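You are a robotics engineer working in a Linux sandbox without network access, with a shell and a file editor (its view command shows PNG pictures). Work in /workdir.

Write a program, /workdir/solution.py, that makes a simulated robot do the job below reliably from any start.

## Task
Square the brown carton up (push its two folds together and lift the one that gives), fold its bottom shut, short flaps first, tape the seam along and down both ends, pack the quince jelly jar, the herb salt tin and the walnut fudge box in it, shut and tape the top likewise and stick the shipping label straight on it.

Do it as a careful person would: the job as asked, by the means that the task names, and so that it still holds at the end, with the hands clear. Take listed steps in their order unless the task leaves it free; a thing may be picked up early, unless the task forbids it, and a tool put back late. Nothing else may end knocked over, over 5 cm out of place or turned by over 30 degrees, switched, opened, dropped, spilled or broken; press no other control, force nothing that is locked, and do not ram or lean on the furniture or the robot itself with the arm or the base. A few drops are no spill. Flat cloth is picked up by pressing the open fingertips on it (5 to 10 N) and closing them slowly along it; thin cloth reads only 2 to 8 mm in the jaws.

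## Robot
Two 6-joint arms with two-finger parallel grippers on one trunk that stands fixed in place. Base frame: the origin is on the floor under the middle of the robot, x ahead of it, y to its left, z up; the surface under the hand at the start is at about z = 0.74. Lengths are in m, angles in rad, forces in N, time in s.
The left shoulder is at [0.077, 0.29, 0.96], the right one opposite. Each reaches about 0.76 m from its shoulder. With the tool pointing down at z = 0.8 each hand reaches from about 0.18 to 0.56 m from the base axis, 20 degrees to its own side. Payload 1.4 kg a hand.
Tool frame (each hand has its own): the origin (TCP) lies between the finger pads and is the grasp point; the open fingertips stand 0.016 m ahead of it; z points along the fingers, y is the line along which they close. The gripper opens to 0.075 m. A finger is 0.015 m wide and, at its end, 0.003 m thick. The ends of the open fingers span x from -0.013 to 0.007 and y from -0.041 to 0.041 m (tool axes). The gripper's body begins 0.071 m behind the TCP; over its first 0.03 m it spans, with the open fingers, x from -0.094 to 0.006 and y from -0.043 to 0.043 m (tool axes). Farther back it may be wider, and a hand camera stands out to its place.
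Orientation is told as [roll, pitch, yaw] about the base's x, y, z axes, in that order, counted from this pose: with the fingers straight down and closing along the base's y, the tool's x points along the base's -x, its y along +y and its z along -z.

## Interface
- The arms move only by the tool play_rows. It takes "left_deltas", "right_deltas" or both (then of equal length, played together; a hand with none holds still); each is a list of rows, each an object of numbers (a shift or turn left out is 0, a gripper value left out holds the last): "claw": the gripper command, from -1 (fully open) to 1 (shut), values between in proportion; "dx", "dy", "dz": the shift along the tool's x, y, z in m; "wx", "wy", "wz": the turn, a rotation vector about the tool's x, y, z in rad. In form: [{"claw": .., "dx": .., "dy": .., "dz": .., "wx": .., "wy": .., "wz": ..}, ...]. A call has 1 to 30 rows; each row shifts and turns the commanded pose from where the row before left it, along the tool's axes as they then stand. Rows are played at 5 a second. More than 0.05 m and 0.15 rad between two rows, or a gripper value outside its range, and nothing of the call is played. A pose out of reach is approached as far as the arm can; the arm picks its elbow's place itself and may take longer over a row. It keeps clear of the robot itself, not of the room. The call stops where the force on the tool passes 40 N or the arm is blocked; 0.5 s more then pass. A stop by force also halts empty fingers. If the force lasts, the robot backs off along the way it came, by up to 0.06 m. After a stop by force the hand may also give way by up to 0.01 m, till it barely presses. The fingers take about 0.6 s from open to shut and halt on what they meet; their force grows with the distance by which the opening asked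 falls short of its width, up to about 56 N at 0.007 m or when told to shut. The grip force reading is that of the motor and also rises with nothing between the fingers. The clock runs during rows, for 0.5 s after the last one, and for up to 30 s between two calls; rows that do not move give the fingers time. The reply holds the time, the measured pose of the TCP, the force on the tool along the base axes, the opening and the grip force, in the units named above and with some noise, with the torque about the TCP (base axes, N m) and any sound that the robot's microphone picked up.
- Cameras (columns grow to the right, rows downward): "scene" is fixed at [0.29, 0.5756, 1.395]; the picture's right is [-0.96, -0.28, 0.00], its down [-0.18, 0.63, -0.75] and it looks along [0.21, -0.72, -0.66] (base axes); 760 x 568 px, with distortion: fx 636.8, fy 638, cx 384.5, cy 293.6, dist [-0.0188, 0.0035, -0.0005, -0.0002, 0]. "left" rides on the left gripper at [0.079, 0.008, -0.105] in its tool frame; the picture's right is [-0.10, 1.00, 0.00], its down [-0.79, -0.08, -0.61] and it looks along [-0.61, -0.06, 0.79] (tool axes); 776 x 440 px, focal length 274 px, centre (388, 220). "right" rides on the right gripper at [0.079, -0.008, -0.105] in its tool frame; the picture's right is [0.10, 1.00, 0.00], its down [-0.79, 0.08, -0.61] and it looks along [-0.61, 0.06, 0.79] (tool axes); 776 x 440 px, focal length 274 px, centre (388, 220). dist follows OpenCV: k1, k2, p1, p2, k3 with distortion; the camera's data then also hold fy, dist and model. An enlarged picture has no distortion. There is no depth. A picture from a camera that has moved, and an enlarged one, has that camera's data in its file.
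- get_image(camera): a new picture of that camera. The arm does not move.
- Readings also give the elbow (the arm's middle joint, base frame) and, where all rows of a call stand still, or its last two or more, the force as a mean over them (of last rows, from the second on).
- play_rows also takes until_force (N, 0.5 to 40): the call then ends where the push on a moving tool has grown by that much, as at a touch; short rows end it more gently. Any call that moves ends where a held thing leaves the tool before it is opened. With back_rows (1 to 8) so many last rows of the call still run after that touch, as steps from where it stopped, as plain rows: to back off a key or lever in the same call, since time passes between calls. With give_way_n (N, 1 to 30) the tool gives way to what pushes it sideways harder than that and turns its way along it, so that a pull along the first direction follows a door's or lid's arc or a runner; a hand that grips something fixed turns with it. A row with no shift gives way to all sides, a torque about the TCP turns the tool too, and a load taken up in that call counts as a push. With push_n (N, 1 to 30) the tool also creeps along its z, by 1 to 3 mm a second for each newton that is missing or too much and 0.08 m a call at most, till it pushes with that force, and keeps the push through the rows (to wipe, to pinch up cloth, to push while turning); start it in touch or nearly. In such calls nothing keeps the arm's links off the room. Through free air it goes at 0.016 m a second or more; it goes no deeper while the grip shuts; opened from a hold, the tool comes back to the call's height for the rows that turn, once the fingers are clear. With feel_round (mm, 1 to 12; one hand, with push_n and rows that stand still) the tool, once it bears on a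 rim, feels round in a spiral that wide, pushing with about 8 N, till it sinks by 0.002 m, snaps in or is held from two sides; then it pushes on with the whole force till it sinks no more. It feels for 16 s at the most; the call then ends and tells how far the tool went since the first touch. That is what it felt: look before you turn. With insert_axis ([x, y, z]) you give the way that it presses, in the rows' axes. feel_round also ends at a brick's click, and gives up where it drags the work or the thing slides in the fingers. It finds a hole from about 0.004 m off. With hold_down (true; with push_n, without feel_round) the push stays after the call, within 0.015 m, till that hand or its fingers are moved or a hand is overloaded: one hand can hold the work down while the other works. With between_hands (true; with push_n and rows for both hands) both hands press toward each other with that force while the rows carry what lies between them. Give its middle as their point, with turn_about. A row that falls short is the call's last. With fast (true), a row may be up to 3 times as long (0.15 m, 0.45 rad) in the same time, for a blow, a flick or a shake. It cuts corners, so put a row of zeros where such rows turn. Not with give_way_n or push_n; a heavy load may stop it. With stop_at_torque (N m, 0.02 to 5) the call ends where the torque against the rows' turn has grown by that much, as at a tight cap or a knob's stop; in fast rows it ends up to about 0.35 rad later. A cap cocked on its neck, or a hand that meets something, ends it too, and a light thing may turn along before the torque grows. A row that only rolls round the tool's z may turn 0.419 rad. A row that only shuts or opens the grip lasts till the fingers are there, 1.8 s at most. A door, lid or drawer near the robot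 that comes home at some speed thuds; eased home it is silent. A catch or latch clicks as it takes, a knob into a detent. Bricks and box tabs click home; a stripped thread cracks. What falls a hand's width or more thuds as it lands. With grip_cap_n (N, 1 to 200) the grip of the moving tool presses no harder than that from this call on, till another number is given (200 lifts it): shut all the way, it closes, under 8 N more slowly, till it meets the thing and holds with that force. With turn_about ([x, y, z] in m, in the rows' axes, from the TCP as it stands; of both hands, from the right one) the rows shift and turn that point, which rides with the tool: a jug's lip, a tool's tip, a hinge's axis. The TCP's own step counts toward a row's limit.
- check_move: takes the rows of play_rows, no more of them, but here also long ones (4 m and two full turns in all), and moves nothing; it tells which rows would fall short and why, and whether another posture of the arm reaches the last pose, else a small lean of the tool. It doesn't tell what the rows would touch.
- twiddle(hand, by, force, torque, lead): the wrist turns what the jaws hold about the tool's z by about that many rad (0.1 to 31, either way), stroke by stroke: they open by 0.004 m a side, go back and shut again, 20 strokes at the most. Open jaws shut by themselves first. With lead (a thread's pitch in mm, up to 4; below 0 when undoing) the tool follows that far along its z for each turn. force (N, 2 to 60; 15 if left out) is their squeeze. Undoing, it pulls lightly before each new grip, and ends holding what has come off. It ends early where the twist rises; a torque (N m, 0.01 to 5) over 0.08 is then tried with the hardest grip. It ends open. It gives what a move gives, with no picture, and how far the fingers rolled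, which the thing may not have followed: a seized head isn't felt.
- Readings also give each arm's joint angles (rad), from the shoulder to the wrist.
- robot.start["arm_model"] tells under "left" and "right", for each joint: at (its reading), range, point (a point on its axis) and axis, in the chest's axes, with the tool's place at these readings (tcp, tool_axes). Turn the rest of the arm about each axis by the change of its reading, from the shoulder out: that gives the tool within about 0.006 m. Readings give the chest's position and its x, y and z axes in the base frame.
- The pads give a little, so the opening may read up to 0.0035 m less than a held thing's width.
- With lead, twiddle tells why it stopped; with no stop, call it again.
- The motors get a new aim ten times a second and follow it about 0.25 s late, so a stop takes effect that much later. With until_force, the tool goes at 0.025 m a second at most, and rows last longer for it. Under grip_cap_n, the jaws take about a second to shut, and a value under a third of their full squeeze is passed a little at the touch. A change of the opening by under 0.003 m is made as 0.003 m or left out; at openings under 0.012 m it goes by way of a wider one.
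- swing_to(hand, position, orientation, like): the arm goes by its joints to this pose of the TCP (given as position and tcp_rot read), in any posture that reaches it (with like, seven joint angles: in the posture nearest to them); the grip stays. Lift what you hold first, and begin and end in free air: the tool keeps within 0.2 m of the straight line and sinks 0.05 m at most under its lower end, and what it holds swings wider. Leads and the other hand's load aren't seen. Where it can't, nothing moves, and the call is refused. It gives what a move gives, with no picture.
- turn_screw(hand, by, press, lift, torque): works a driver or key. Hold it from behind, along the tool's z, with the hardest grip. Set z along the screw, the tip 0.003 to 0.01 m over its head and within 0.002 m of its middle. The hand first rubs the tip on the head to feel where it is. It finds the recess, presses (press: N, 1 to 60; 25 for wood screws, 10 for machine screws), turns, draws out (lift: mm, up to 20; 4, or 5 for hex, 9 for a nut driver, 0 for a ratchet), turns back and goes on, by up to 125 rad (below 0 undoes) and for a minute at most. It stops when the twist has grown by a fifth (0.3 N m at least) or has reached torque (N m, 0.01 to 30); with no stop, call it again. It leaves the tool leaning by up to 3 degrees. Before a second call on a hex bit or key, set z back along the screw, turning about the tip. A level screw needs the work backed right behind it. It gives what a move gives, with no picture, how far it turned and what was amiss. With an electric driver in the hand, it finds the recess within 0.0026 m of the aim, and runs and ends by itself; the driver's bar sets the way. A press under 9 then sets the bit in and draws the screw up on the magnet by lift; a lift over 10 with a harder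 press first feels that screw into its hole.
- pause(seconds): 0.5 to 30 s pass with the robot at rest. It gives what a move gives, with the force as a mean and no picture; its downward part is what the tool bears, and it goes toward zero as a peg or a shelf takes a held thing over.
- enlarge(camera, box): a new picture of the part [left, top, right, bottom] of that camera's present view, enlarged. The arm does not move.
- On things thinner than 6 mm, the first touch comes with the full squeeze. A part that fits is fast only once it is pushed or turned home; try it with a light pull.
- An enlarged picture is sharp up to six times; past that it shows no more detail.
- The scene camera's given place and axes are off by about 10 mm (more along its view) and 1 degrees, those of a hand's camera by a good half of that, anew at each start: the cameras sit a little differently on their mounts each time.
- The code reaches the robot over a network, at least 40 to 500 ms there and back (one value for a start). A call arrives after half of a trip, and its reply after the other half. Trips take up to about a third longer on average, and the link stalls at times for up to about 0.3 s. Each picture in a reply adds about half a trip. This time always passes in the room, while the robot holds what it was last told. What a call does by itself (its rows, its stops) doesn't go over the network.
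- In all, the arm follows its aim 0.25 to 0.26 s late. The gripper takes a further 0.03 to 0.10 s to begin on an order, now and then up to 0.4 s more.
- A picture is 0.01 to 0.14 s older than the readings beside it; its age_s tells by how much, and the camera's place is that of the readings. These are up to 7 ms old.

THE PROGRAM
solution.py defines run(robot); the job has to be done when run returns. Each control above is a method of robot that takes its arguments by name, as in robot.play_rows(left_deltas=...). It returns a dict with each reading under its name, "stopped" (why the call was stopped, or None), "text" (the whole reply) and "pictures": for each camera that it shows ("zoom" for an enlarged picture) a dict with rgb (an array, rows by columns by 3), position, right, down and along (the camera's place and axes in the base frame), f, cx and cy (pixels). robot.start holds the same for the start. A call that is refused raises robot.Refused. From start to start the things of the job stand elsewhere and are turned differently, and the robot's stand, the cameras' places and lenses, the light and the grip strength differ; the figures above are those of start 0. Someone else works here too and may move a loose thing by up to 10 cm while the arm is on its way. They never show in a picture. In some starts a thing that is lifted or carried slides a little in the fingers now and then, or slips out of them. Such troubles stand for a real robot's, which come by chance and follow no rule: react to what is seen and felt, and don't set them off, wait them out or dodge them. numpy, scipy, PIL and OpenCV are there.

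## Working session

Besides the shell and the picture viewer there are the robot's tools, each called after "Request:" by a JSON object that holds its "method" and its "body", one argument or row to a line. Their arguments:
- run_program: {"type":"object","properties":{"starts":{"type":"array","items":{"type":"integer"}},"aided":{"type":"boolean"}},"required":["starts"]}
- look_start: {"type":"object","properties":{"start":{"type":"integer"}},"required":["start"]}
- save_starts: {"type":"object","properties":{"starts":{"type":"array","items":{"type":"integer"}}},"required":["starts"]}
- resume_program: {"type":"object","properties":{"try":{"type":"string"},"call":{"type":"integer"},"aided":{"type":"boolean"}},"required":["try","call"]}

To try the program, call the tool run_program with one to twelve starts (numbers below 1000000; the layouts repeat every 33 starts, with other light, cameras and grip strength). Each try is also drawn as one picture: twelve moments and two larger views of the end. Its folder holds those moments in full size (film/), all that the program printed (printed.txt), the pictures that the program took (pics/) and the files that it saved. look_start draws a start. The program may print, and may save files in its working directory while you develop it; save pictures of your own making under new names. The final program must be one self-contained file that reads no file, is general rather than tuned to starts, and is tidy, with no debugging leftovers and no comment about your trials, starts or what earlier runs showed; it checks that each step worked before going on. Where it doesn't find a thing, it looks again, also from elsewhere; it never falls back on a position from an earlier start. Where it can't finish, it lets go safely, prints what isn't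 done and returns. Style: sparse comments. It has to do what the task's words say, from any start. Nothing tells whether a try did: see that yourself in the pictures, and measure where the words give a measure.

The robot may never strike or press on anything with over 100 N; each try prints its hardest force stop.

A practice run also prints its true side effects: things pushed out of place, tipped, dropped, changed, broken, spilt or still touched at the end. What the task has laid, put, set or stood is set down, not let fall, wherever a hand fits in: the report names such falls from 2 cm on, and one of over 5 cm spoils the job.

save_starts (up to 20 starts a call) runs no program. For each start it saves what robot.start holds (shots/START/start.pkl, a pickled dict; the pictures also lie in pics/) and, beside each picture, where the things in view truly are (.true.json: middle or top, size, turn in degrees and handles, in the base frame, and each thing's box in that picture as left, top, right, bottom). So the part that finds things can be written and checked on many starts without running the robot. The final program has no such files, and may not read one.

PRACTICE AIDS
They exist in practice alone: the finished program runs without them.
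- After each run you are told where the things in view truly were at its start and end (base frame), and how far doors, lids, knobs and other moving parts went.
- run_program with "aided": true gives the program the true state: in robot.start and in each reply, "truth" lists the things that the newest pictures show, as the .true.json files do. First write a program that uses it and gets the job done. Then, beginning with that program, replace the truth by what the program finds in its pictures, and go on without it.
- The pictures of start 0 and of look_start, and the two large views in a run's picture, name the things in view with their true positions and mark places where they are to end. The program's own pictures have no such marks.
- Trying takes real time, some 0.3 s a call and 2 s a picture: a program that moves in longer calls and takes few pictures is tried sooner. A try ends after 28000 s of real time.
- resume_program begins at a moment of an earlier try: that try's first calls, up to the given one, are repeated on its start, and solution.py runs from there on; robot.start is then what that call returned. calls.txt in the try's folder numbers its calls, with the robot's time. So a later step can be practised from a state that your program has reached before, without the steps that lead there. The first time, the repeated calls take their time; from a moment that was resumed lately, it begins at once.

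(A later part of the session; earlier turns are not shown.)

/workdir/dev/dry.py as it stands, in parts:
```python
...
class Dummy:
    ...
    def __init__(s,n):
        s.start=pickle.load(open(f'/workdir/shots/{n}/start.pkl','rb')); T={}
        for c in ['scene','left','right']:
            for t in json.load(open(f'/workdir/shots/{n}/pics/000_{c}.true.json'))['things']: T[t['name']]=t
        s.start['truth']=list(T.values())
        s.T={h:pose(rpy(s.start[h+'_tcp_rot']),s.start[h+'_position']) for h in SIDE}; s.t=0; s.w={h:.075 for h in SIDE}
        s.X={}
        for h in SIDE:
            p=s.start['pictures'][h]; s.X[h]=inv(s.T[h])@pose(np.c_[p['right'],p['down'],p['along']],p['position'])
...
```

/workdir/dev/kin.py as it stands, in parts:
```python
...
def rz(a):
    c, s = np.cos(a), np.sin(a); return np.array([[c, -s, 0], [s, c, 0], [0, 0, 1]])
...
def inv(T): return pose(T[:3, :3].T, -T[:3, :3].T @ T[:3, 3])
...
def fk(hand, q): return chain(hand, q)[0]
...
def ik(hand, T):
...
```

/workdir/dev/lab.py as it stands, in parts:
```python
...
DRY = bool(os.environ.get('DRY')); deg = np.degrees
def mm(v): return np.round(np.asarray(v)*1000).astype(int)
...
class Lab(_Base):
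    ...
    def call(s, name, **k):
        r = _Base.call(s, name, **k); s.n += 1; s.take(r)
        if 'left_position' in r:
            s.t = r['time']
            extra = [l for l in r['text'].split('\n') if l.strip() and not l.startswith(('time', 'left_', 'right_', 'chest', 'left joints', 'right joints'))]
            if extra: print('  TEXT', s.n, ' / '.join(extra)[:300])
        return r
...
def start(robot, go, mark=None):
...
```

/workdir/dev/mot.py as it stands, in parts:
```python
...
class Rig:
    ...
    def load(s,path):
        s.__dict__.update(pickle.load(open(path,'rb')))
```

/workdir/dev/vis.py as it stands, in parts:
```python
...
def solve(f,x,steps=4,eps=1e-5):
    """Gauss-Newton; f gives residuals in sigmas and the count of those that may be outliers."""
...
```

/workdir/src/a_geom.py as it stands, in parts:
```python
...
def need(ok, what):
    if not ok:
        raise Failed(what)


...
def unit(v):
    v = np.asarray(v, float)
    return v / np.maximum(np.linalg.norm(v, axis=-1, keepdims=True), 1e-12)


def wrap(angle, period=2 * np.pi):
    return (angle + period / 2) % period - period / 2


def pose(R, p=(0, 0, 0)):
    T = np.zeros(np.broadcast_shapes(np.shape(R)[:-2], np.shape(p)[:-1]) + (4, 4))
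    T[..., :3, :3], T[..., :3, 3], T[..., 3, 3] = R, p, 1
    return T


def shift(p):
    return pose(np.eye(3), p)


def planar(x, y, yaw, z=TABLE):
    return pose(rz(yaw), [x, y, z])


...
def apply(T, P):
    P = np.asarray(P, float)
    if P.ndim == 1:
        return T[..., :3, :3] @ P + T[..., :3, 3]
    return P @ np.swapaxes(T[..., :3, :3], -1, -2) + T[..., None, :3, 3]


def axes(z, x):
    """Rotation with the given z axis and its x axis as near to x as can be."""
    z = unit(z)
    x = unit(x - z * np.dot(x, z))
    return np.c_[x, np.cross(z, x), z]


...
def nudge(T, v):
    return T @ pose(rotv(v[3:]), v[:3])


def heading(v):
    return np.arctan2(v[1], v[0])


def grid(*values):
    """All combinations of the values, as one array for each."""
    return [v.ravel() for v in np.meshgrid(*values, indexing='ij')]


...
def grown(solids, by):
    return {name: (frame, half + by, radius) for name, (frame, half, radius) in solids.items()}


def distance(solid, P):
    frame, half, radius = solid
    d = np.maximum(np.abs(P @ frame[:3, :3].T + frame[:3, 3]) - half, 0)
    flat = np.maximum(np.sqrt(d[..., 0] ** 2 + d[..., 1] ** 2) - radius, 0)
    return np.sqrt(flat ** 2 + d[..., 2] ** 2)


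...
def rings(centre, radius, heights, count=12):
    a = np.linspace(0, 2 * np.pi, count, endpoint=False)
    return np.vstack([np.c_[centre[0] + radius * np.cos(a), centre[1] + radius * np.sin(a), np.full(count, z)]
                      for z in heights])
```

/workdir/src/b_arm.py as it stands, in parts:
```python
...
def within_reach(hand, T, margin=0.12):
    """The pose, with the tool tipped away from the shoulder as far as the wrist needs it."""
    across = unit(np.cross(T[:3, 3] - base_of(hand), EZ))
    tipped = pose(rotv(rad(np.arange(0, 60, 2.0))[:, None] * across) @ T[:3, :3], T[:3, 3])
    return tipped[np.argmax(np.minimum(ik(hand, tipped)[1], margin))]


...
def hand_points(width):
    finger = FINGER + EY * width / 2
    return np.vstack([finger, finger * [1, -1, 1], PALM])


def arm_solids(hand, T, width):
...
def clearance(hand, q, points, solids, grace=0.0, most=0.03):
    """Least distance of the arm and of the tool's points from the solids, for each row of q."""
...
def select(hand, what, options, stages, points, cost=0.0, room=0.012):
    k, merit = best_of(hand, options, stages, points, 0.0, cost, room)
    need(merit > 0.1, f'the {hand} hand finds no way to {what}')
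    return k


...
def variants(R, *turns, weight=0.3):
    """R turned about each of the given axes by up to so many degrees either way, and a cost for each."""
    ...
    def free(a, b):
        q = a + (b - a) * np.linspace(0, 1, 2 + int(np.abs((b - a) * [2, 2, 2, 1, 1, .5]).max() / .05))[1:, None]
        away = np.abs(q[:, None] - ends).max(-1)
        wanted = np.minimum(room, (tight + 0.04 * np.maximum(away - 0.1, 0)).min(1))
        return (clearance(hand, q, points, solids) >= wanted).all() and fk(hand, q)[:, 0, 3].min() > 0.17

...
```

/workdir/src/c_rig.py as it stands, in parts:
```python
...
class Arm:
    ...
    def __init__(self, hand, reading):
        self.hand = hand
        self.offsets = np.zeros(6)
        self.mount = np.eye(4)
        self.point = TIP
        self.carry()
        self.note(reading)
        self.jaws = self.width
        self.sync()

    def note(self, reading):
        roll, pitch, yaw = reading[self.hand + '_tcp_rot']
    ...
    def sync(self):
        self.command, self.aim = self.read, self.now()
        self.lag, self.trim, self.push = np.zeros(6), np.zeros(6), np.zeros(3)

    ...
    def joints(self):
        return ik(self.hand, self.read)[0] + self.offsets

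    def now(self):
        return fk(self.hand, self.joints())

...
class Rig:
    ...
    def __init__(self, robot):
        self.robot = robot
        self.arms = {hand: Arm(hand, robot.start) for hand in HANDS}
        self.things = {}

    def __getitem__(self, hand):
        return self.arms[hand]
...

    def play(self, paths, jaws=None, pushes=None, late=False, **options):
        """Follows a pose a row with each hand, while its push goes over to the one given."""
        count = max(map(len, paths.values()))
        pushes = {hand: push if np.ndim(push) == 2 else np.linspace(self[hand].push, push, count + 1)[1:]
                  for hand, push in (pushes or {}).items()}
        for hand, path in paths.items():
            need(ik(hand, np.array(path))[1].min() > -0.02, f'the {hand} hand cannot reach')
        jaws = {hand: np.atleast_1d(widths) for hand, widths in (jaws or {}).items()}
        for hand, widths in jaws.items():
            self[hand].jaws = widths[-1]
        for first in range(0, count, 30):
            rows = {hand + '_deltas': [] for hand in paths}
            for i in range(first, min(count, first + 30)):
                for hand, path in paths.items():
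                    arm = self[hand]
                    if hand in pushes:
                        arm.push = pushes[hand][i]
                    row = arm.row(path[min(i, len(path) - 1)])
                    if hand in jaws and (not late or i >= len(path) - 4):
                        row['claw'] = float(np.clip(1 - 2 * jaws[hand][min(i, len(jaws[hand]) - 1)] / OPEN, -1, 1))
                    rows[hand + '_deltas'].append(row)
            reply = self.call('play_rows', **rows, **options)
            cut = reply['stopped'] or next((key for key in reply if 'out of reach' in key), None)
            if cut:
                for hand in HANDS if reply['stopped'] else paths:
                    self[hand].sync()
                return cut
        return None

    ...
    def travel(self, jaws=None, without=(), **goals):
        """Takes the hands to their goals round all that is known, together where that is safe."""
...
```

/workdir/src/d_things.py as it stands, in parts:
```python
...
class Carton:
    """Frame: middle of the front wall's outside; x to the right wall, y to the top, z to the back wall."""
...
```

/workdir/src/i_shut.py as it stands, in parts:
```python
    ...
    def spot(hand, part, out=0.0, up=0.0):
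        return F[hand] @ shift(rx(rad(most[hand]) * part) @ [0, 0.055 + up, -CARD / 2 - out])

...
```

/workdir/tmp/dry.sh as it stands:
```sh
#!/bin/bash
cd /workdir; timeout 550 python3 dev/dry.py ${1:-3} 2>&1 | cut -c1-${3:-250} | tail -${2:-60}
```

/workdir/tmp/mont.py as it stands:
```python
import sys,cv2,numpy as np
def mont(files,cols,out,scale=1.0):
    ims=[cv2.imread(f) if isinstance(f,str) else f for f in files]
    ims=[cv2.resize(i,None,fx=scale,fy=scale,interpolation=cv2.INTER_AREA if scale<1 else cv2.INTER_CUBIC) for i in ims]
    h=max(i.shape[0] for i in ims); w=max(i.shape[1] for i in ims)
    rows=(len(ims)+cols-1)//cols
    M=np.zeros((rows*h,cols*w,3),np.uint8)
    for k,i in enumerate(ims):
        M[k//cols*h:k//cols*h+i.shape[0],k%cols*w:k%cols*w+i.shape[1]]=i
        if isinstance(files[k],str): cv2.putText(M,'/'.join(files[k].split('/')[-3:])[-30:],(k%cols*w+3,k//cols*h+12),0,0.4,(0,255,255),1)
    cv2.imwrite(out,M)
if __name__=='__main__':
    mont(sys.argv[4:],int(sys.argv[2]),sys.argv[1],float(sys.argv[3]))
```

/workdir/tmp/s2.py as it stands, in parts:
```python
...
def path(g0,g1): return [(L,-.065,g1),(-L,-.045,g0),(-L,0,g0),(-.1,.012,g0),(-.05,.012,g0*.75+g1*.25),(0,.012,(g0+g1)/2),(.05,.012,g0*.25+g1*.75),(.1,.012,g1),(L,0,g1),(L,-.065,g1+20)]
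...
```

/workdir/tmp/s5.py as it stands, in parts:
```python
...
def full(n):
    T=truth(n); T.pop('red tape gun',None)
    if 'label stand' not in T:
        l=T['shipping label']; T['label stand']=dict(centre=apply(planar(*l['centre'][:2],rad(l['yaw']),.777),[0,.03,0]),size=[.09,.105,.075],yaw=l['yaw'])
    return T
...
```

```bash
cd /workdir; cat > src/e_camera.py <<'E'
# ---------------------------------------------------------------- pictures

def camera_pose(data):
    u, _, v = np.linalg.svd(np.c_[data['right'], data['down'], data['along']])
    return pose(u @ v, data['position'])


def polygon(solid):
    _, half, radius = solid
    if not radius:
        return half[:2] * [[1, 1], [-1, 1], [-1, -1], [1, -1]]
    return rings([0, 0], radius + half[0], [0], 24)[:, :2]


def pierces(solids, eye, rays):
    """Which of the rays from the eye meet a solid."""
    hit = np.zeros(len(rays), bool)
    for solid in solids:
        frame, half, _ = solid
        corners = polygon(solid)
        outward = unit(np.cross(np.c_[np.roll(corners, -1, 0) - corners, np.zeros(len(corners))], EZ))
        normals = np.vstack([outward, EZ, -EZ])
        room = np.r_[(outward[:, :2] * corners).sum(1), half[2], half[2]] - normals @ apply(frame, eye)
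        slope = normals @ frame[:3, :3] @ rays.T
        t = room[:, None] / np.where(slope == 0, 1e-12, slope)
        hit |= np.where(slope < 0, t, 0).max(0) < np.where(slope >= 0, t, np.inf).min(0)
    return hit


def outline(solids, eye, spacing):
    """Points on the solids' joint outline as the eye sees it, the way out at each, and the solid it belongs to."""
    points, directions, owners = [], [], []
    for k, solid in enumerate(solids):
        flat = polygon(solid)
        low, high = (apply(inv(solid[0]), np.c_[flat, np.full(len(flat), s * solid[1][2])]) for s in (-1, 1))
        starts = np.vstack([low, high, low])
        spans = np.vstack([np.roll(low, -1, 0), np.roll(high, -1, 0), high]) - starts
        counts = np.round(np.linalg.norm(spans, axis=1) / spacing + 0.25 * bool(solid[2])).astype(int)
        edge = np.repeat(np.arange(len(counts)), counts)
        part = (np.arange(len(edge)) - (np.cumsum(counts) - counts)[edge] + 0.5) / counts[edge]
        points.append(starts[edge] + spans[edge] * part[:, None])
        directions.append(spans[edge])
        owners.append(np.full(len(edge), k))
    P = np.vstack(points)
    side = unit(np.cross(np.vstack(directions), P - eye))
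    one, other = (pierces(solids, eye, P + s * 1e-4 * side - eye) for s in (1, -1))
    keep = one != other
    return P[keep], np.where(one[:, None], -side, side)[keep], np.concatenate(owners)[keep]


class View:
    """A picture as logarithms (red over green, green over blue, lightness), without what the robot hides."""

    def __init__(self, camera, data, T, blockers):
        self.camera, self.T, self.rgb = camera, T, data['rgb']
        self.f, self.centre = data['f'], np.array([data['cx'], data['cy']]) - 0.5
        height, width = self.rgb.shape[:2]
        rows, columns = grid(np.arange(1.5, height, 4), np.arange(1.5, width, 4))
        hidden = pierces(blockers, self.eye, self.rays(np.c_[columns, rows]) @ T[:3, :3].T)
        hidden = cv2.dilate(hidden.reshape(len(set(rows)), -1).astype(np.uint8), np.ones((3, 3)))
        self.free = cv2.resize(hidden, (width, height), interpolation=cv2.INTER_NEAREST) == 0
        red, green, blue = np.log(cv2.GaussianBlur(self.rgb.astype(np.float32), (0, 0), 0.6) + 4).transpose(2, 0, 1)
        self.colour = np.dstack([red - green, green - blue, (red + green + blue) / 3])
        self.colour[~self.free] = np.nan

    @property
    def eye(self):
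        return self.T[:3, 3]

    def rays(self, pixels):
        return np.c_[(pixels - self.centre) / self.f, np.ones(len(pixels))]

    def pixels(self, P):
        Y = (P - self.eye) @ self.T[:3, :3]
        return np.where(Y[..., 2:] > 0.02, Y[..., :2] / np.maximum(Y[..., 2:], 0.02) * self.f + self.centre, -99)

    def pixel_size(self, P):
        return np.linalg.norm(P - self.eye, axis=-1) / self.f

    def tinted(self, tint, blur=0.0):
        F = self.colour @ np.float32(tint)
        if blur > 0.8:
            weight = cv2.GaussianBlur(self.free.astype(np.float32), (0, 0), blur)
            F = np.where(self.free, cv2.GaussianBlur(np.nan_to_num(F), (0, 0), blur) / (weight + 1e-6), np.nan)
        return F

    def read(self, F, P, order=1):
        return map_coordinates(F, np.moveaxis(self.pixels(P)[..., ::-1], -1, 0), order=order, cval=np.nan)

    def edges(self, solids, tint, reach):
        """Outline points in view, their ways out, solids, and how far out the tint drops (nan where it doesn't)."""
        P, side, owner = outline(solids, self.eye, 0.006)
        if not len(P):
            return P, side, owner, np.zeros(0)
        half = np.maximum(reach / 5, 1.6 * self.pixel_size(P))[:, None, None]
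        F = self.tinted(tint, 0.35 * np.median(half[:, 0, 0] / self.pixel_size(P)))
        across = np.linspace(-reach, reach, 25)
        line = P[:, None] + across[:, None] * side[:, None]
        along = unit(np.cross(side, P - self.eye))[:, None] * 0.0015
        drop = sum(self.read(F, line + k * along - half * side[:, None]) -
                   self.read(F, line + k * along + half * side[:, None]) for k in (-1, 0, 1)) / 3
        seen = np.isfinite(drop[:, 9:16]).all(1)
        drop = drop[seen]
        k = np.clip(np.nan_to_num(np.minimum(drop, 1 + drop / 9) * (1 - 0.4 * (across / reach) ** 2)).argmax(1), 3, 21)
        near = np.take_along_axis(drop, k[:, None] + np.arange(-3, 4), 1)
        peak = np.nan_to_num(near).argmax(1)
        a, b, c = np.take_along_axis(near, np.clip(peak, 1, 5)[:, None] + np.arange(-1, 2), 1).T
        offset = across[k + peak - 3] + (a - c) / np.minimum(a - 2 * b + c, -1e-9) * reach / 24
        return P[seen], side[seen], owner[seen], np.where((b > 0.35) & (b >= a) & (b >= c), offset, np.nan)


def scan(views, shape, tint, guesses, radius, step):
    """The best of the guesses (x, y, ...), each shifted all over a disc, and how much of its outline is there."""
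    dx, dy = grid(*[np.arange(-round(radius / step), round(radius / step) + 1) * step] * 2)
    shifts = np.c_[dx, dy, 0 * dx][np.hypot(dx, dy) <= radius + 1e-6]
    middle = np.r_[guesses[0][:2], TABLE]
    maps = [view.tinted(tint, 0.35 * step / view.pixel_size(middle)) for view in views]
    best = (-1, guesses[0])
    for x in guesses:
        solids = list(shape(x).values())
        found, seen = 0, 25
        for view, F in zip(views, maps):
            P, side, _ = (part[::1 + len(part) // 60] for part in outline(solids, view.eye, 0.008))
            inner, outer = (view.read(F, P + s * step * side + shifts[:, None], 0) for s in (-0.9, 0.9))
            drop = np.clip(inner - outer, -0.5, 1) - 0.6 * np.clip(np.abs(inner - outer) - 3, 0, 1)
            found, seen = found + np.nansum(drop, 1), seen + np.isfinite(drop).sum(1)
        k = np.argmax(found / seen)
        if (found / seen)[k] > best[0]:
            best = ((found / seen)[k], np.r_[x[:2] + shifts[k, :2], x[2:]])
    return best[1], best[0]


def fit(views, shape, tint, x, spread, reaches=(.012, .008, .004, .003)):
    """Fits a shape's outline to the views. Returns its numbers, the share of outline found, and their errors."""
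    x, first, prior = np.array(x, float), np.array(x, float), np.array(spread) ** -2.0
    for reach in reaches:
        solids = list(shape(x).values())
        frames = np.array([solid[0] for solid in solids])
        moves = [inv(np.array([solid[0] for solid in shape(x + d).values()])) @ frames for d in np.eye(len(x)) * 1e-5]
        slopes, offsets, weights = [], [], []
        for view in views:
            P, side, owner, offset = view.edges(solids, tint, reach)
            slopes.append(np.array([((M[owner, :3, :3] @ P[..., None])[..., 0] + M[owner, :3, 3] - P) * side
                                    for M in moves]).sum(-1).T / 1e-5)
            offsets.append(offset)
            error = 0.0007 if view.camera == 'scene' else 0.0015
            weights.append(np.full(len(P), error ** -2 * 8 / (30 + len(P))))
        J, offset, weight = np.vstack(slopes), np.concatenate(offsets), np.concatenate(weights)
        weight, offset = np.where(np.isfinite(offset), weight, 0), np.nan_to_num(offset, nan=1.0)
        step = np.zeros(len(x))
        for _ in range(6):
            w = weight / (1 + ((offset - J @ step) / (reach / 3 + 0.0005)) ** 2) ** 2
            H = J.T @ (J * w[:, None]) + np.diag(prior)
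            step = np.linalg.solve(H, J.T @ (w * offset) + prior * (first - x))
        x = x + step
    share = (np.abs(offset - J @ step) < 0.0025).sum() / (len(offset) + 5)
    return x, share, np.sqrt(np.diag(np.linalg.inv(H)))


def view_pose(rig, hand, target, direction, distance, spread=24):
    """A free pose from which the hand's camera sees the target, beside the fingers, along about that direction."""
    arm = rig[hand]
    sight = axes(direction, [.3, .5, .1])
    sights, cost = variants(sight, (sight[:, 0], spread), (sight[:, 1], spread), weight=0.6)
    sights, cost = sights[::3], cost[::3]
    u, v, roll = grid((-.5, 0, .5), (-.45, -.25), rad(np.arange(0, 360, 20)))
    inside = rz(roll) @ np.array([axes([a, b, 1], EX).T for a, b in zip(u, v)])
    cameras = pose(sights[:, None] @ inside, (target - sights[:, :, 2] * distance)[:, None])
    options = cameras.reshape(-1, 4, 4) @ inv(arm.mount @ arm.lens)
    cost = (cost[:, None] + abs(u) * 0.2).ravel()
    cost += 0.05 * np.abs(ik(hand, options)[0] - ik(hand, arm.aim)[0]).max(1)
    points = np.vstack([hand_points(OPEN), arm.load])
    return options[select(hand, 'look', options, [(np.eye(4), rig.solids(hand))], points, cost, 0.03)]
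E
python - <<'E'
import re
s=open('/workdir/src/c_rig.py').read()
s=s.replace("""        self.jaws = self.width
        self.sync()
""","""        self.jaws = self.width
        self.lens = inv(self.read) @ camera_pose(reading['pictures'][hand])
        self.sync()
""")
s=s.replace("""        self.things = {}
""","""        self.things = {}
        self.scene, self.scene_fix = robot.start['pictures']['scene'], np.eye(4)
""")
s=s.replace('''    def play(self, paths, jaws=None''','''    def view(self, camera, around=None, margin=0.004):
        """A new picture. That of the scene is enlarged to the part that holds the given points."""
        if camera == 'scene':
            size = np.array(self.scene['rgb'].shape[1::-1])
            middle, half = size / 2, size / 2
            if around is not None:
                Y = apply(inv(self.scene_fix @ camera_pose(self.scene)), around)
                pixels = Y[:, :2] / Y[:, 2:] * self.scene['f'] + [self.scene['cx'], self.scene['cy']]
                half = half * np.clip((np.ptp(pixels, axis=0) / size).max(), 0.25, 1)
                middle = np.clip((pixels.min(0) + pixels.max(0)) / 2, half, size - half)
            corners = [int(v) for v in np.r_[middle - half, middle + half]]
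            data = self.call('enlarge', camera=camera, box=corners)['pictures']['zoom']
            T = self.scene_fix @ camera_pose(data)
        else:
            data, arm = self.call('get_image', camera=camera)['pictures'][camera], self[camera]
            arm.read = camera_pose(data) @ inv(arm.lens)
            T = arm.now() @ arm.mount @ arm.lens
        return View(camera, data, T, self.blockers(T[:3, 3], margin))

    def blockers(self, eye, margin=0.004):
        """The solids of the robot that may stand in a camera's way."""
        solids = []
        for hand, arm in self.arms.items():
            solids += grown(arm_solids(hand, arm.now(), arm.width), margin).values()
            if len(arm.load):
                solids.append(box(arm.now(), arm.load.min(0), arm.load.max(0)))
        return [solid for solid in solids if distance(solid, eye) > 0.012]

    def play(self, paths, jaws=None''')
open('/workdir/src/c_rig.py','w').write(s)
E
cat > src/f_survey.py <<'E'
# ---------------------------------------------------------------- getting to know the robot and the table

ASIDE = {hand: fk(hand, np.array([-.7, -.3, 1.9, 1.1, 1.57, 0])) for hand in HANDS}
UNKNOWN = {'low': box(np.eye(4), [.2, -1, .7], [1.2, 1, .85]), 'far': box(np.eye(4), [.6, -1, .7], [1.2, 1, 1.1])}
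SIGHTS = {'right': [(.45, -.17)] * 8 + [(.45, -.55)] * 2, 'left': [(.45, -.15)] * 8 + [(.45, .15)] * 2}


def survey_poses(rig, hand):
    """Postures as unlike one another as can be, from each of which the camera looks at the table."""
    q = np.random.default_rng(0).uniform([-.7, -.6, .9, -.8, .6, -1.8], [1.2, 1.1, 2.5, 1.35, 2.5, 1.8], (60000, 6))
    T = fk(hand, q)
    q = q[(T[:, 2, 3] > 0.88) & (T[:, 0, 3] > 0.24) & (T[:, 2, 2] < -0.3)]
    chosen = []
    for target in SIGHTS[hand][::-1]:
        u, v, depth = apply(inv(fk(hand, q) @ rig[hand].lens), [*target, TABLE]).T
        good = q[(abs(u) < 0.45 * depth) & (abs(v / depth + 0.28) < 0.17) & (abs(depth - 0.37) < 0.11)][:600]
        good = good[clearance(hand, good, hand_points(OPEN), rig.solids(hand), most=0.05) > 0.035]
        others = np.array(chosen or [good.mean(0)])
        chosen.append(good[np.linalg.norm((good[:, None] - others) * [2, 2, 2, 1.5, 1.5, 1], axis=2).min(1).argmax()])
    order = [ik(hand, rig[hand].aim)[0]]
    while chosen:
        order.append(chosen.pop(int(np.argmin(np.linalg.norm(np.array(chosen) - order[-1], axis=1)))))
    return fk(hand, np.array(order[1:]))


def look_around(rig):
    """Views from all cameras, and the joint angles read at each."""
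    views, angles = [], []
    rig.things['unknown'] = UNKNOWN
    rig.travel(**ASIDE, jaws=dict.fromkeys(HANDS, OPEN))
    for hand in HANDS:
        for T in survey_poses(rig, hand):
            rig.travel(**{hand: T})
            views.append(rig.view(hand, margin=0.008))
            angles.append(rig[hand].joints())
        rig.travel(**{hand: ASIDE[hand]})
    del rig.things['unknown']
    return views + [rig.view('scene', margin=0.015)], np.array(angles)
E
cat > solution.py <<'E'
import sys; sys.path.insert(0,'/workdir/dev')
from lab import *
def run(robot): start(robot,go)
def go(g):
    for h in HANDS: print(h,mm(ASIDE[h][:3,3]),mm(REST[h][:3,3]),mm(fk(h,np.array([.5,-.1,1.7,1.1,1.57,0]))[:3,3]))
    V,A=look_around(g)
    print(A.round(2)) if DRY else 0
    for v in V: v.colour=None
    pickle.dump((V,A,g.truth,{h:g[h].lens for h in HANDS},g.scene),open('survey.pkl','wb'))
E
python - <<'E'
s=open('/workdir/dev/dry.py').read()
s=s.replace("s.start['truth']=list(T.values())","s.start['truth']=list(T.values()); s.n=n")
open('/workdir/dev/dry.py','w').write(s)
E
time bash tmp/dry.sh 3 40
```

```text
left [ 252  462 1029] [ 363  300 1039] [ 326  155 1039]
right [ 252 -462 1029] [ 363 -300 1039] [ 326 -155 1039]
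[[-0.07  0.53  1.45  1.22  0.95 -0.16]
 [ 1.02  0.77  0.9   1.25  1.72 -0.59]
 [ 0.88  0.08  1.77  0.98  1.48 -1.19]
 [ 0.97 -0.53  2.44  0.47  2.43 -1.3 ]
 [ 1.13  0.19  2.5  -0.73  2.1  -1.59]
 [ 0.08  0.24  2.07  0.25  0.67 -1.73]
 [ 0.67 -0.05  2.17  0.04  1.19  1.66]
 [ 1.14  0.47  1.67  0.25  1.98  1.36]
 [ 0.68  0.26  1.24  1.28  1.33  1.57]
 [-0.56  0.68  1.32  1.32  0.7   1.79]
 [ 0.21 -0.33  1.64  1.34  1.74 -0.32]
 [ 1.04  0.33  1.7   1.28  2.43 -0.63]
 [ 0.52  0.64  1.05  1.24  1.6  -1.74]
 [-0.51 -0.1   2.21  1.29  0.69 -1.17]
 [ 0.64 -0.49  2.51  0.79  2.5  -1.78]
 [ 1.1   0.04  2.02  1.03  2.28  1.44]
 [ 0.54  0.78  1.05  1.26  1.62  1.13]
 [-0.56  0.23  1.5   0.83  1.46  1.78]
 [-0.62 -0.24  2.27  1.27  0.67  1.25]
 [ 0.23 -0.56  2.38  0.54  1.28  1.4 ]]
dry ok 78.70000000000002
real	0m3.304s
user	0m5.039s
sys	0m0.339s
```

Request:
{"method": "run_program", "body": {
  "starts": [3,24,23,10],
  "aided": true
}}

```text
start 3: the program ran to its end; ended at 89 s after 44 calls; force stops 0; side effects: none; picture: runs/074_start3/film.png
truly, at the start (base frame, m): brown carton middle [0.445, -0.167, 0.742], turned -90.0 degrees; quince jelly jar middle [0.446, 0.01, 0.777], turned -90.0 degrees; brown carton inside top [0.398, -0.167, 0.816], turned -90.0 degrees; herb salt tin middle [0.446, 0.11, 0.77], turned -90.0 degrees; walnut fudge box middle [0.317, 0.093, 0.758], turned 64.0 degrees; shipping label middle [0.559, 0.05, 0.815], turned -90.0 degrees; brown carton left bottom flap middle [0.359, -0.135, 0.748], turned to 0.0 degrees (shut 90.0, open 0.0); brown carton front bottom flap middle [0.355, -0.167, 0.742], turned to 0.0 degrees (shut 90.0, open 0.0); brown carton left wall middle [0.445, -0.135, 0.748], turned to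 2.0 degrees (shut 90.0, open 0.0); brown carton back bottom flap middle [0.355, -0.312, 0.751], turned to 0.0 degrees (shut 90.0, open 0.0); brown carton right bottom flap middle [0.359, -0.345, 0.744], turned to -0.0 degrees (shut 90.0, open 0.0); brown carton back wall middle [0.445, -0.312, 0.751], turned to 178.0 degrees (shut 90.0, open 0.0); brown carton left top flap middle [0.532, -0.135, 0.748], turned to 0.0 degrees (shut 90.0, open 0.0); brown carton front top flap middle [0.536, -0.167, 0.742], turned to 0.0 degrees (shut 90.0, open 0.0); brown carton right wall middle [0.445, -0.345, 0.744], turned to 2.0 degrees (shut 90.0, open 0.0); label stand middle [0.589, 0.05, 0.777], turned -90.0 degrees
truly, at the end (base frame, m): brown carton middle [0.445, -0.167, 0.742], turned -90.0 degrees; quince jelly jar middle [0.446, 0.01, 0.777], turned -90.0 degrees; herb salt tin middle [0.446, 0.11, 0.77], turned -90.0 degrees; walnut fudge box middle [0.317, 0.093, 0.758], turned 64.0 degrees; shipping label middle [0.559, 0.05, 0.815], turned -90.0 degrees; brown carton right bottom flap middle [0.359, -0.345, 0.744], turned to -0.0 degrees (shut 90.0, open 0.0); brown carton back bottom flap middle [0.355, -0.312, 0.751], turned to 0.0 degrees (shut 90.0, open 0.0); red tape gun middle [0.464, -0.54, 0.769], turned 0.0 degrees; brown carton right wall middle [0.445, -0.345, 0.744], turned to 2.0 degrees (shut 90.0, open 0.0); brown carton back wall middle [0.445, -0.312, 0.751], turned to 178.0 degrees (shut 90.0, open 0.0); brown carton right top flap middle [0.532, -0.345, 0.744], turned to -0.0 degrees (shut 90.0, open 0.0); brown carton front bottom flap middle [0.355, -0.167, 0.742], turned to 0.0 degrees (shut 90.0, open 0.0); brown carton back top flap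 middle [0.535, -0.312, 0.751], turned to 0.0 degrees (shut 90.0, open 0.0); brown carton left bottom flap middle [0.359, -0.135, 0.748], turned to 0.0 degrees (shut 90.0, open 0.0)
truly, parts that move: brown carton left bottom flap turns from 90 (shut) to 0 (open) degrees: 0 at the start, 0 to 0 on the way, 0 at the end; brown carton front bottom flap turns from 90 (shut) to 0 (open) degrees: 0 at the start, 0 to 0 on the way, 0 at the end; brown carton left wall turns from 90 (shut) to 0 (open) degrees: 2 at the start, 2 to 2 on the way, 2 at the end; brown carton back bottom flap turns from 90 (shut) to 0 (open) degrees: 0 at the start, 0 to 0 on the way, 0 at the end; brown carton right bottom flap turns from 90 (shut) to 0 (open) degrees: -0 at the start, -0 to -0 on the way, -0 at the end; brown carton back wall turns from 90 (shut) to 0 (open) degrees: 178 at the start, 178 to 178 on the way, 178 at the end; brown carton left top flap turns from 90 (shut) to 0 (open) degrees: 0 at the start, 0 to 0 on the way, 0 at the end; brown carton front top flap turns from 90 (shut) to 0 (open) degrees: 0 at the start, 0 to 0 on the way, 0 at the end
left [ 252  462 1029] [ 363  300 1039] [ 326  155 1039]
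right [ 252 -462 1029] [ 363 -300 1039] [ 326 -155 1039]

start 24: the program ran to its end; ended at 83 s after 44 calls; force stops 0; side effects: none; picture: runs/074_start24/film.png
truly, at the start (base frame, m): brown carton middle [0.422, -0.152, 0.742], turned -168.0 degrees; quince jelly jar middle [0.589, 0.059, 0.777], turned -100.0 degrees; brown carton inside top [0.412, -0.106, 0.816], turned -168.0 degrees; herb salt tin middle [0.676, 0.151, 0.77], turned -144.0 degrees; walnut fudge box middle [0.57, 0.179, 0.758], turned -122.0 degrees; shipping label middle [0.685, -0.024, 0.815], turned -156.0 degrees; brown carton back wall middle [0.281, -0.183, 0.751], turned to 178.0 degrees (shut 90.0, open 0.0); brown carton back bottom flap middle [0.261, -0.094, 0.751], turned to 0.0 degrees (shut 90.0, open 0.0); brown carton right bottom flap middle [0.23, -0.105, 0.744], turned to 0.0 degrees (shut 90.0, open 0.0); brown carton back top flap middle [0.3, -0.271, 0.751], turned to 0.1 degrees (shut 90.0, open 0.0); brown carton front bottom flap middle [0.403, -0.064, 0.742], turned to 0.0 degrees (shut 90.0, open 0.0); brown carton left wall middle [0.454, -0.145, 0.749], turned to 2.0 degrees (shut 90.0, open 0.0); brown carton left bottom flap middle [0.436, -0.061, 0.749], turned to 0.0 degrees (shut 90.0, open 0.0); brown carton front top flap middle [0.441, -0.24, 0.742], turned to 0.1 degrees (shut 90.0, open 0.0); brown carton left top flap middle [0.472, -0.229, 0.749], turned to 0.0 degrees (shut 90.0, open 0.0); red tape gun middle [0.295, -0.372, 0.769], turned -51.0 degrees
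truly, at the end (base frame, m): brown carton middle [0.422, -0.152, 0.742], turned -168.0 degrees; quince jelly jar middle [0.589, 0.059, 0.777], turned -100.0 degrees; brown carton inside top [0.412, -0.106, 0.816], turned -168.0 degrees; herb salt tin middle [0.676, 0.151, 0.77], turned -144.0 degrees; walnut fudge box middle [0.57, 0.179, 0.758], turned -122.0 degrees; shipping label middle [0.685, -0.024, 0.815], turned -156.0 degrees; red tape gun middle [0.295, -0.372, 0.769], turned -51.0 degrees; brown carton back top flap middle [0.3, -0.271, 0.751], turned to 0.1 degrees (shut 90.0, open 0.0); brown carton back wall middle [0.281, -0.183, 0.751], turned to 178.0 degrees (shut 90.0, open 0.0); brown carton front top flap middle [0.441, -0.24, 0.742], turned to 0.1 degrees (shut 90.0, open 0.0); brown carton left top flap middle [0.472, -0.229, 0.749], turned to 0.0 degrees (shut 90.0, open 0.0)
truly, parts that move: brown carton back wall turns from 90 (shut) to 0 (open) degrees: 178 at the start, 178 to 178 on the way, 178 at the end; brown carton back bottom flap turns from 90 (shut) to 0 (open) degrees: 0 at the start, 0 to 0 on the way, 0 at the end; brown carton right bottom flap turns from 90 (shut) to 0 (open) degrees: 0 at the start, 0 to 0 on the way, 0 at the end; brown carton back top flap turns from 90 (shut) to 0 (open) degrees: 0.1 at the start, 0.1 to 0.1 on the way, 0.1 at the end; brown carton front bottom flap turns from 90 (shut) to 0 (open) degrees: 0 at the start, 0 to 0 on the way, 0 at the end; brown carton left wall turns from 90 (shut) to 0 (open) degrees: 2 at the start, 2 to 2 on the way, 2 at the end; brown carton left bottom flap turns from 90 (shut) to 0 (open) degrees: 0 at the start, 0 to 0 on the way, 0 at the end; brown carton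 front top flap turns from 90 (shut) to 0 (open) degrees: 0.1 at the start, 0.1 to 0.1 on the way, 0.1 at the end
left [ 252  462 1029] [ 363  300 1039] [ 326  155 1039]
right [ 252 -462 1029] [ 363 -300 1039] [ 326 -155 1039]

start 23: the program ran to its end; ended at 83 s after 44 calls; force stops 0; side effects: none; picture: runs/074_start23/film.png
truly, at the start (base frame, m): brown carton middle [0.543, -0.111, 0.742], turned -108.0 degrees; quince jelly jar middle [0.519, 0.063, 0.777], turned -106.0 degrees; brown carton inside top [0.498, -0.096, 0.816], turned -108.0 degrees; herb salt tin middle [0.54, 0.164, 0.77], turned -62.0 degrees; walnut fudge box middle [0.432, 0.134, 0.758], turned -95.0 degrees; shipping label middle [0.681, 0.127, 0.815], turned -122.0 degrees; brown carton back bottom flap middle [0.413, -0.22, 0.751], turned to 0.0 degrees (shut 90.0, open 0.0); brown carton right bottom flap middle [0.406, -0.253, 0.744], turned to -0.0 degrees (shut 90.0, open 0.0); brown carton front bottom flap middle [0.458, -0.083, 0.742], turned to 0.0 degrees (shut 90.0, open 0.0); brown carton left bottom flap middle [0.471, -0.053, 0.748], turned to 0.0 degrees (shut 90.0, open 0.0); brown carton back wall middle [0.498, -0.248, 0.751], turned to 178.0 degrees (shut 90.0, open 0.0); brown carton left wall middle [0.553, -0.08, 0.748], turned to 2.0 degrees (shut 90.0, open 0.0)
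truly, at the end (base frame, m): brown carton middle [0.543, -0.111, 0.742], turned -108.0 degrees; quince jelly jar middle [0.519, 0.063, 0.777], turned -106.0 degrees; brown carton inside top [0.498, -0.096, 0.816], turned -108.0 degrees; herb salt tin middle [0.54, 0.164, 0.77], turned -62.0 degrees; walnut fudge box middle [0.432, 0.134, 0.758], turned -95.0 degrees; shipping label middle [0.681, 0.127, 0.815], turned -122.0 degrees; brown carton back bottom flap middle [0.413, -0.22, 0.751], turned to 0.0 degrees (shut 90.0, open 0.0); brown carton right wall middle [0.488, -0.28, 0.744], turned to 2.0 degrees (shut 90.0, open 0.0); red tape gun middle [0.547, -0.486, 0.769], turned -1.0 degrees; brown carton back wall middle [0.498, -0.248, 0.751], turned to 178.0 degrees (shut 90.0, open 0.0); brown carton right top flap middle [0.57, -0.306, 0.744], turned to -0.0 degrees (shut 90.0, open 0.0)
truly, parts that move: brown carton back bottom flap turns from 90 (shut) to 0 (open) degrees: 0 at the start, 0 to 0 on the way, 0 at the end; brown carton right bottom flap turns from 90 (shut) to 0 (open) degrees: -0 at the start, -0 to -0 on the way, -0 at the end; brown carton front bottom flap turns from 90 (shut) to 0 (open) degrees: 0 at the start, 0 to 0 on the way, 0 at the end; brown carton left bottom flap turns from 90 (shut) to 0 (open) degrees: 0 at the start, 0 to 0 on the way, 0 at the end; brown carton back wall turns from 90 (shut) to 0 (open) degrees: 178 at the start, 178 to 178 on the way, 178 at the end; brown carton left wall turns from 90 (shut) to 0 (open) degrees: 2 at the start, 2 to 2 on the way, 2 at the end; brown carton left top flap turns from 90 (shut) to 0 (open) degrees: 0 at the start, 0 to 0 on the way, 0 at the end; brown carton front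 top flap turns from 90 (shut) to 0 (open) degrees: 0 at the start, 0 to 0 on the way, 0 at the end
left [ 252  462 1029] [ 363  300 1039] [ 326  155 1039]
right [ 252 -462 1029] [ 363 -300 1039] [ 326 -155 1039]

start 10: the program ran to its end; ended at 98 s after 44 calls; force stops 0; side effects: none; picture: runs/074_start10/film.png
truly, at the start (base frame, m): brown carton middle [0.39, -0.141, 0.742], turned -98.0 degrees; quince jelly jar middle [0.41, 0.042, 0.777], turned -102.0 degrees; brown carton inside top [0.343, -0.134, 0.816], turned -98.0 degrees; herb salt tin middle [0.431, 0.174, 0.77], turned -73.0 degrees; walnut fudge box middle [0.298, 0.104, 0.758], turned -179.0 degrees; shipping label middle [0.543, 0.11, 0.815], turned -110.0 degrees; brown carton left bottom flap middle [0.309, -0.097, 0.748], turned to 0.0 degrees (shut 90.0, open 0.0); brown carton front bottom flap middle [0.301, -0.129, 0.742], turned to 0.0 degrees (shut 90.0, open 0.0); brown carton left wall middle [0.394, -0.108, 0.748], turned to 2.0 degrees (shut 90.0, open 0.0); brown carton back bottom flap middle [0.281, -0.272, 0.751], turned to 0.0 degrees (shut 90.0, open 0.0); brown carton back wall middle [0.37, -0.284, 0.751], turned to 178.0 degrees (shut 90.0, open 0.0); brown carton left top flap middle [0.48, -0.12, 0.748], turned to 0.0 degrees (shut 90.0, open 0.0); brown carton right bottom flap middle [0.28, -0.305, 0.744], turned to -0.0 degrees (shut 90.0, open 0.0); brown carton front top flap middle [0.479, -0.153, 0.742], turned to 0.0 degrees (shut 90.0, open 0.0); brown carton right wall middle [0.366, -0.317, 0.744], turned to 2.0 degrees (shut 90.0, open 0.0); brown carton back top flap middle [0.459, -0.297, 0.751], turned to 0.0 degrees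 (shut 90.0, open 0.0)
truly, at the end (base frame, m): brown carton middle [0.39, -0.141, 0.742], turned -98.0 degrees; quince jelly jar middle [0.41, 0.042, 0.777], turned -102.0 degrees; brown carton inside top [0.343, -0.134, 0.816], turned -98.0 degrees; herb salt tin middle [0.431, 0.174, 0.77], turned -73.0 degrees; walnut fudge box middle [0.298, 0.104, 0.758], turned -179.0 degrees; shipping label middle [0.543, 0.11, 0.815], turned -110.0 degrees; red tape gun middle [0.379, -0.465, 0.769], turned 1.0 degrees; brown carton right bottom flap middle [0.28, -0.305, 0.744], turned to -0.0 degrees (shut 90.0, open 0.0); brown carton back bottom flap middle [0.281, -0.272, 0.751], turned to 0.0 degrees (shut 90.0, open 0.0); brown carton right wall middle [0.366, -0.317, 0.744], turned to 2.0 degrees (shut 90.0, open 0.0); brown carton back wall middle [0.37, -0.284, 0.751], turned to 178.0 degrees (shut 90.0, open 0.0); brown carton back top flap middle [0.459, -0.297, 0.751], turned to 0.0 degrees (shut 90.0, open 0.0); brown carton front bottom flap middle [0.301, -0.129, 0.742], turned to 0.0 degrees (shut 90.0, open 0.0)
truly, parts that move: brown carton left bottom flap turns from 90 (shut) to 0 (open) degrees: 0 at the start, 0 to 0 on the way, 0 at the end; brown carton front bottom flap turns from 90 (shut) to 0 (open) degrees: 0 at the start, 0 to 0 on the way, 0 at the end; brown carton left wall turns from 90 (shut) to 0 (open) degrees: 2 at the start, 2 to 2 on the way, 2 at the end; brown carton back bottom flap turns from 90 (shut) to 0 (open) degrees: 0 at the start, 0 to 0 on the way, 0 at the end; brown carton back wall turns from 90 (shut) to 0 (open) degrees: 178 at the start, 178 to 178 on the way, 178 at the end; brown carton left top flap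 turns from 90 (shut) to 0 (open) degrees: 0 at the start, 0 to 0 on the way, 0 at the end; brown carton right bottom flap turns from 90 (shut) to 0 (open) degrees: -0 at the start, -0 to -0 on the way, -0 at the end; brown carton front top flap turns from 90 (shut) to 0 (open) degrees: 0 at the start, 0 to 0 on the way, 0 at the end
left [ 252  462 1029] [ 363  300 1039] [ 326  155 1039]
right [ 252 -462 1029] [ 363 -300 1039] [ 326 -155 1039]
```

```bash
cd /workdir; cat >> src/f_survey.py <<'E'


DOUBT = np.r_[np.tile(np.r_[rad([.7, .8, 1, 1.5, 2, 4]), [.006] * 3, rad([.5] * 3)], 2), [.01] * 3, rad([1] * 3), 1, 1, 1]


def skew(A, B, u, v):
    """By what angle the rays u and v of the cameras A and B miss each other."""
    u, v, t = (A[..., :3, :3] @ u[..., None])[..., 0], (B[..., :3, :3] @ v[..., None])[..., 0], (B - A)[..., :3, 3]
    a, b = np.cross(t, u), np.cross(t, v)
    return (a * v).sum(1) / np.sqrt((a * a + b * b).sum(1))


def matches(views):
    """Pairs of views and their rays to the same features."""
    sift, rays, looks, pairs = cv2.SIFT_create(1500, contrastThreshold=0.012), [], [], []
    for view in views:
        mask = cv2.erode(view.free.astype(np.uint8), np.ones((13, 13)))
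        spots, look = sift.detectAndCompute(cv2.cvtColor(view.rgb, cv2.COLOR_RGB2GRAY), mask)
        rays.append(view.rays(np.array([spot.pt for spot in spots]) - 0.25))
        looks.append(np.sqrt(look / look.sum(1, keepdims=True)))
    for i, j in zip(*np.triu_indices(len(views), 1)):
        unlike = 2 - 2 * looks[i] @ looks[j].T
        first, second = np.partition(unlike, 1, axis=1)[:, :2].T
        mate = unlike.argmin(1)
        sure = (first < 0.6 * second) & (unlike.argmin(0)[mate] == np.arange(len(mate)))
        u, v = rays[i][sure], rays[j][mate[sure]]
        near = np.abs(skew(views[i].T, views[j].T, u, v)) < 0.15
        u, v = u[near], v[near]
        if len(u) >= 12:
            agree = cv2.findEssentialMat(u[:, :2], v[:, :2], np.eye(3), cv2.RANSAC, .999, 1.2 / views[i].f)[1]
            if agree is not None and agree.sum() >= 10:
                pairs += [(i, j, u[k], v[k]) for k in np.flatnonzero(agree)[::1 + agree.sum() // 40]]
    need(len(pairs) > 200, 'the cameras see too little to be calibrated')
    return [np.array(column) for column in zip(*pairs)]


def calibrate(rig, views, angles):
    """Finds the joints' offsets and the cameras' true places from features and from the flat carton's outline."""
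    scene, focal = views[-1].T, views[0].f
    i, j, u, v = matches(views[:-1])

    def cameras(x):
        return np.array([nudge(fk(view.camera, q + y[:6]), y[6:]) @ rig[view.camera].lens for view, q in
                         zip(views, angles) for y in [x[12 * HANDS.index(view.camera):][:12]]] + [nudge(scene, x[24:30])])

    def misses(x, sightings):
        C = cameras(x)
        parts = [skew(C[i], C[j], u, v) * focal]
        for k, P, normals in sightings:
            Y = apply(inv(C[k]) @ planar(*x[30:]), P)
            parts.append((unit(Y) * normals).sum(1) * views[k].f)
        return np.concatenate(parts)

    def sighting(k, reach):
        P, side, _, offset = views[k].edges(list(flat_carton(x[30:]).values()), TINTS['carton'], reach)
        P, side, offset = (part[np.isfinite(offset)] for part in (P, side, offset))
        normals = unit(np.cross(P + side * offset[:, None] - views[k].eye, np.cross(side, P - views[k].eye)))
        return k, apply(inv(planar(*x[30:])), P), normals @ views[k].T[:3, :3]

    x = np.zeros(33)
    for scale, reach in ((15, 0), (4, 0), (1.5, 0), (1, 0), (6, .03), (3, .012), (1.5, .005), (1, .003), (.8, .003)):
        if reach and not x[30:].any():
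            x[30:] = find_flat(views[:-1])
        sightings = [sighting(k, reach) for k in range(len(views)) if reach]
        for _ in range(2):
            r = misses(x, sightings)
            J = np.array([misses(x + d, sightings) - r for d in np.eye(33) * 1e-6]).T / 1e-6
            w = 0.3 / (scale ** 2 + r ** 2)
            x -= np.linalg.solve(J.T @ (J * w[:, None]) + np.diag(DOUBT ** -2), J.T @ (w * r) + x / DOUBT ** 2)
        for view, T in zip(views, cameras(x)):
            view.T = T
    need(np.median(np.abs(r)) < 1, 'the cameras could not be calibrated')
    rig.scene_fix = views[-1].T @ inv(scene) @ rig.scene_fix
    for arm, y in zip(rig.arms.values(), (x[:12], x[12:24])):
        arm.offsets, arm.mount = y[:6], nudge(np.eye(4), y[6:])
        arm.sync()
    return x, r[:len(i)], r[len(i):]
E
cat > src/g_seeing.py <<'E'
# ---------------------------------------------------------------- seeing the things

# Weights on a view's colours under which each thing stands out from the table by about 1.
TINTS = {'carton': (0, 3, .5), 'box': (0, -1.5, 0), 'jar': (0, 2.5, 0), 'tin': (-3.5, 0, .5), 'gun': (1, -1, 0),
         'label': (0, -1, 1)}
FLAT = rad(2)


def flat_carton(x):
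    return Carton(planar(*x), FLAT).solids()


def find_flat(views):
    """The flat carton's x, y and yaw; the dark slots between its flaps tell which way round it lies."""
    def centred(x):
        return planar(*x) @ shift(-EX * SHORT / 2)

    def slab(x):
        return {'': box(centred(x), [-LONG / 2, -.125, .005], [LONG / 2 + SHORT, .125, .008])}

    guesses = [(.45, -.17, yaw) for yaw in rad(np.arange(0, 180, 8))]
    x, score = scan(views[::2], slab, TINTS['carton'], guesses, 0.3, 0.016)
    need(score > 0.3, 'the flat carton is not to be seen')
    x = fit(views, slab, TINTS['carton'], x, (.03, .03, .2), (.02, .012))[0]

    def darkness(T):
        u, v = grid(SHORT - LONG / 2 + np.arange(-.012, .0121, .001), [-.11, -.09, -.07, .07, .09, .11])
        P = apply(T, np.c_[u, v, 0 * u + 0.011]).reshape(25, 6, 3)
        light = np.array([view.read(view.colour[..., 2], P) for view in views])
        return np.nansum(np.median(light, axis=1) - light.min(1))

    T = max(centred(x), centred(x + [0, 0, np.pi]), key=darkness)
    return fit(views, flat_carton, TINTS['carton'], [*T[:2, 3], heading(T[:3, 0])], (.03, .03, .2))[0]
E
cat > tmp/v1.py <<'E'
import sys; sys.path.insert(0,'/workdir/dev')
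from lab import *
import lab
class St:
    def __init__(s,n): s.start=pickle.load(open(f'/workdir/shots/{n%33}/start.pkl','rb'))
def load(n,run='074'):
    V,A,T,lens,scene=pickle.load(open(f'/workdir/runs/{run}_start{n}/survey.pkl','rb')); g=Rig(St(n))
    W=[]
    for v in V:
        w=View(v.camera,dict(rgb=v.rgb,f=v.f,cx=v.centre[0]+.5,cy=v.centre[1]+.5),v.T,[]); w.free=v.free; w.colour[~w.free]=np.nan; W.append(w)
    return g,W,A,T
def tcp_err(g,ref):
    for k,h,p in ((0,'left',[.36,-.15,.76]),(12,'right',[.445,-.42,.76]),(0,'left',[.42,-.1,.93]),(12,'right',[.45,-.2,.93])):
        q=ik(h,within_reach(h,pose(rz(-.5*(h=='left'))@ry(-.3)@DOWN,p)))[0]; yield mm(fk(h,q+g[h].offsets)[:3,3]-fk(h,q+ref[k:k+6])[:3,3])
if __name__=='__main__':
  for n in (3,24,23,10):
    g,V,A,T=load(n); t=time.time(); x,a,b=calibrate(g,V,A); c=T['brown carton']
    print(n,f'{time.time()-t:.0f}s',len(a),len(b),np.median(abs(a)).round(2),np.median(abs(b)).round(2),'carton err',((x[30:32]-c['centre'][:2])*1000).round(1),deg(wrap(x[32]-rad(c['yaw']))).round(2))
    for k in (0,12): print('   ',deg(x[k:k+6]).round(2),(x[k+6:k+9]*1000).round(1),deg(x[k+9:k+12]).round(2))
    print('   ',(x[24:27]*1000).round(1),deg(x[27:30]).round(2))
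    if n==3: print(*tcp_err(g,pickle.load(open('/workdir/dev/cal3.pkl','rb'))))
    for v in V: v.colour=None
    pickle.dump((V,x),open(f'/workdir/tmp/cal_{n}.pkl','wb'))
E
python tmp/v1.py
```

```text
3 9s 1578 1562 0.56 0.35 carton err [-1.5 -0.8] -0.15
    [ 0.73  0.69 -0.02 -0.55  1.68  0.51] [-6.1  3.2  7.5] [-0.55  0.1  -0.02]
    [-0.61 -0.02 -0.5   0.3  -1.52 -5.58] [ 3.2 -5.4 -0.8] [ 0.08 -0.36 -0.06]
    [-10.    5.8  11.9] [-0.39 -0.94  0.79]
[-1 -1 -4] [-1 -3  2] [ 0 -2 -3] [-1 -4  3]
24 8s 1347 1495 0.57 0.34 carton err [-1.2  3.2] 0.43
    [-0.35  0.25  1.28 -1.04  0.79  0.26] [1.7 3.  6.1] [-0.44 -0.47 -0.02]
    [-0.54  0.67 -0.3  -0.11 -1.39  1.71] [-1.2  3.   2.8] [-0.12 -0.01  0.01]
    [  5.5   6.9 -14.9] [-0.33  0.47 -0.12]
23 8s 1225 1745 0.55 0.32 carton err [-4.4  5.2] 0.06
    [-1.25  0.02  1.1   0.86 -2.11 -3.39] [-6.4 -2.3 -0.8] [-0.03 -0.79  0.07]
    [-0.28  0.64 -0.38  0.75 -1.45  4.22] [-0.5 -3.3 -6.9] [0.28 0.21 0.08]
    [ 4.   6.6 -9.5] [-0.07  0.2  -0.44]
10 8s 1057 1627 0.42 0.32 carton err [-7.3 12.3] 1.79
    [-1.66  0.58  0.8   4.07  1.13  1.6 ] [-6.4 -1.  -0.2] [-0.1  -0.53 -0.02]
    [ 0.83 -0.25  0.15 -0.09 -1.6   3.25] [ 7.5 -5.2 -3.5] [-0.32 -0.19  0.08]
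    [-3.3 -0.3  0.7] [-0.28 -0.85 -0.19]
```

```bash
cd /workdir; cat > tmp/v2.py <<'E'
import sys; sys.path.insert(0,'/workdir/tmp')
from v1 import *
from mont import mont
def draw(v,solids,tint,reach=.004,im=None):
    im=np.ascontiguousarray(v.rgb[...,::-1]).copy() if im is None else im
    im[~v.free]=im[~v.free]//2+np.array([60,0,0],np.uint8)
    P,side,_,off=v.edges(list(solids.values()),tint,reach)
    for p,o in zip(v.pixels(P),off):
        cv2.circle(im,(int(p[0]*8),int(p[1]*8)),10,(0,0,255) if np.isnan(o) else (0,255,0) if abs(o)<.0012 else (0,255,255),-1,cv2.LINE_AA,3)
    return im,off
if __name__=='__main__':
    n=int(sys.argv[1]); g,V,A,T=load(n); W,x=pickle.load(open(f'/workdir/tmp/cal_{n}.pkl','rb')); ims=[]
    for v,w in zip(V,W):
        v.T=w.T; im,off=draw(v,flat_carton(x[30:]),TINTS['carton']); ims.append(im); print(v.camera,len(off),np.isfinite(off).sum(),(np.nanmedian(off)*1000).round(2),(np.nanmedian(abs(off))*1000).round(2))
    mont(ims[:20],4,'/workdir/tmp/m.png',.5)
E
python tmp/v2.py 10 2>&1 | grep -v Warn
```

```text
  return np.nanmean(a, axis, out=out, keepdims=keepdims)
left 130 46 -0.75 1.07
left 82 80 -0.1 0.36
left 140 135 0.06 0.63
left 0 0 nan nan
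left 105 92 -0.17 0.31
left 137 79 -1.15 1.26
left 103 97 -0.41 0.48
left 86 81 -0.16 0.26
left 137 129 0.07 0.23
left 146 41 0.11 1.07
right 133 131 -0.47 0.53
right 151 147 0.11 0.35
right 88 86 1.25 1.25
right 123 98 -0.93 1.88
right 33 31 0.01 0.49
right 153 121 -0.44 0.68
right 97 87 0.48 1.04
right 77 71 1.33 1.33
right 73 64 0.38 0.6
right 125 123 -0.02 0.5
scene 54 39 0.05 0.71
```

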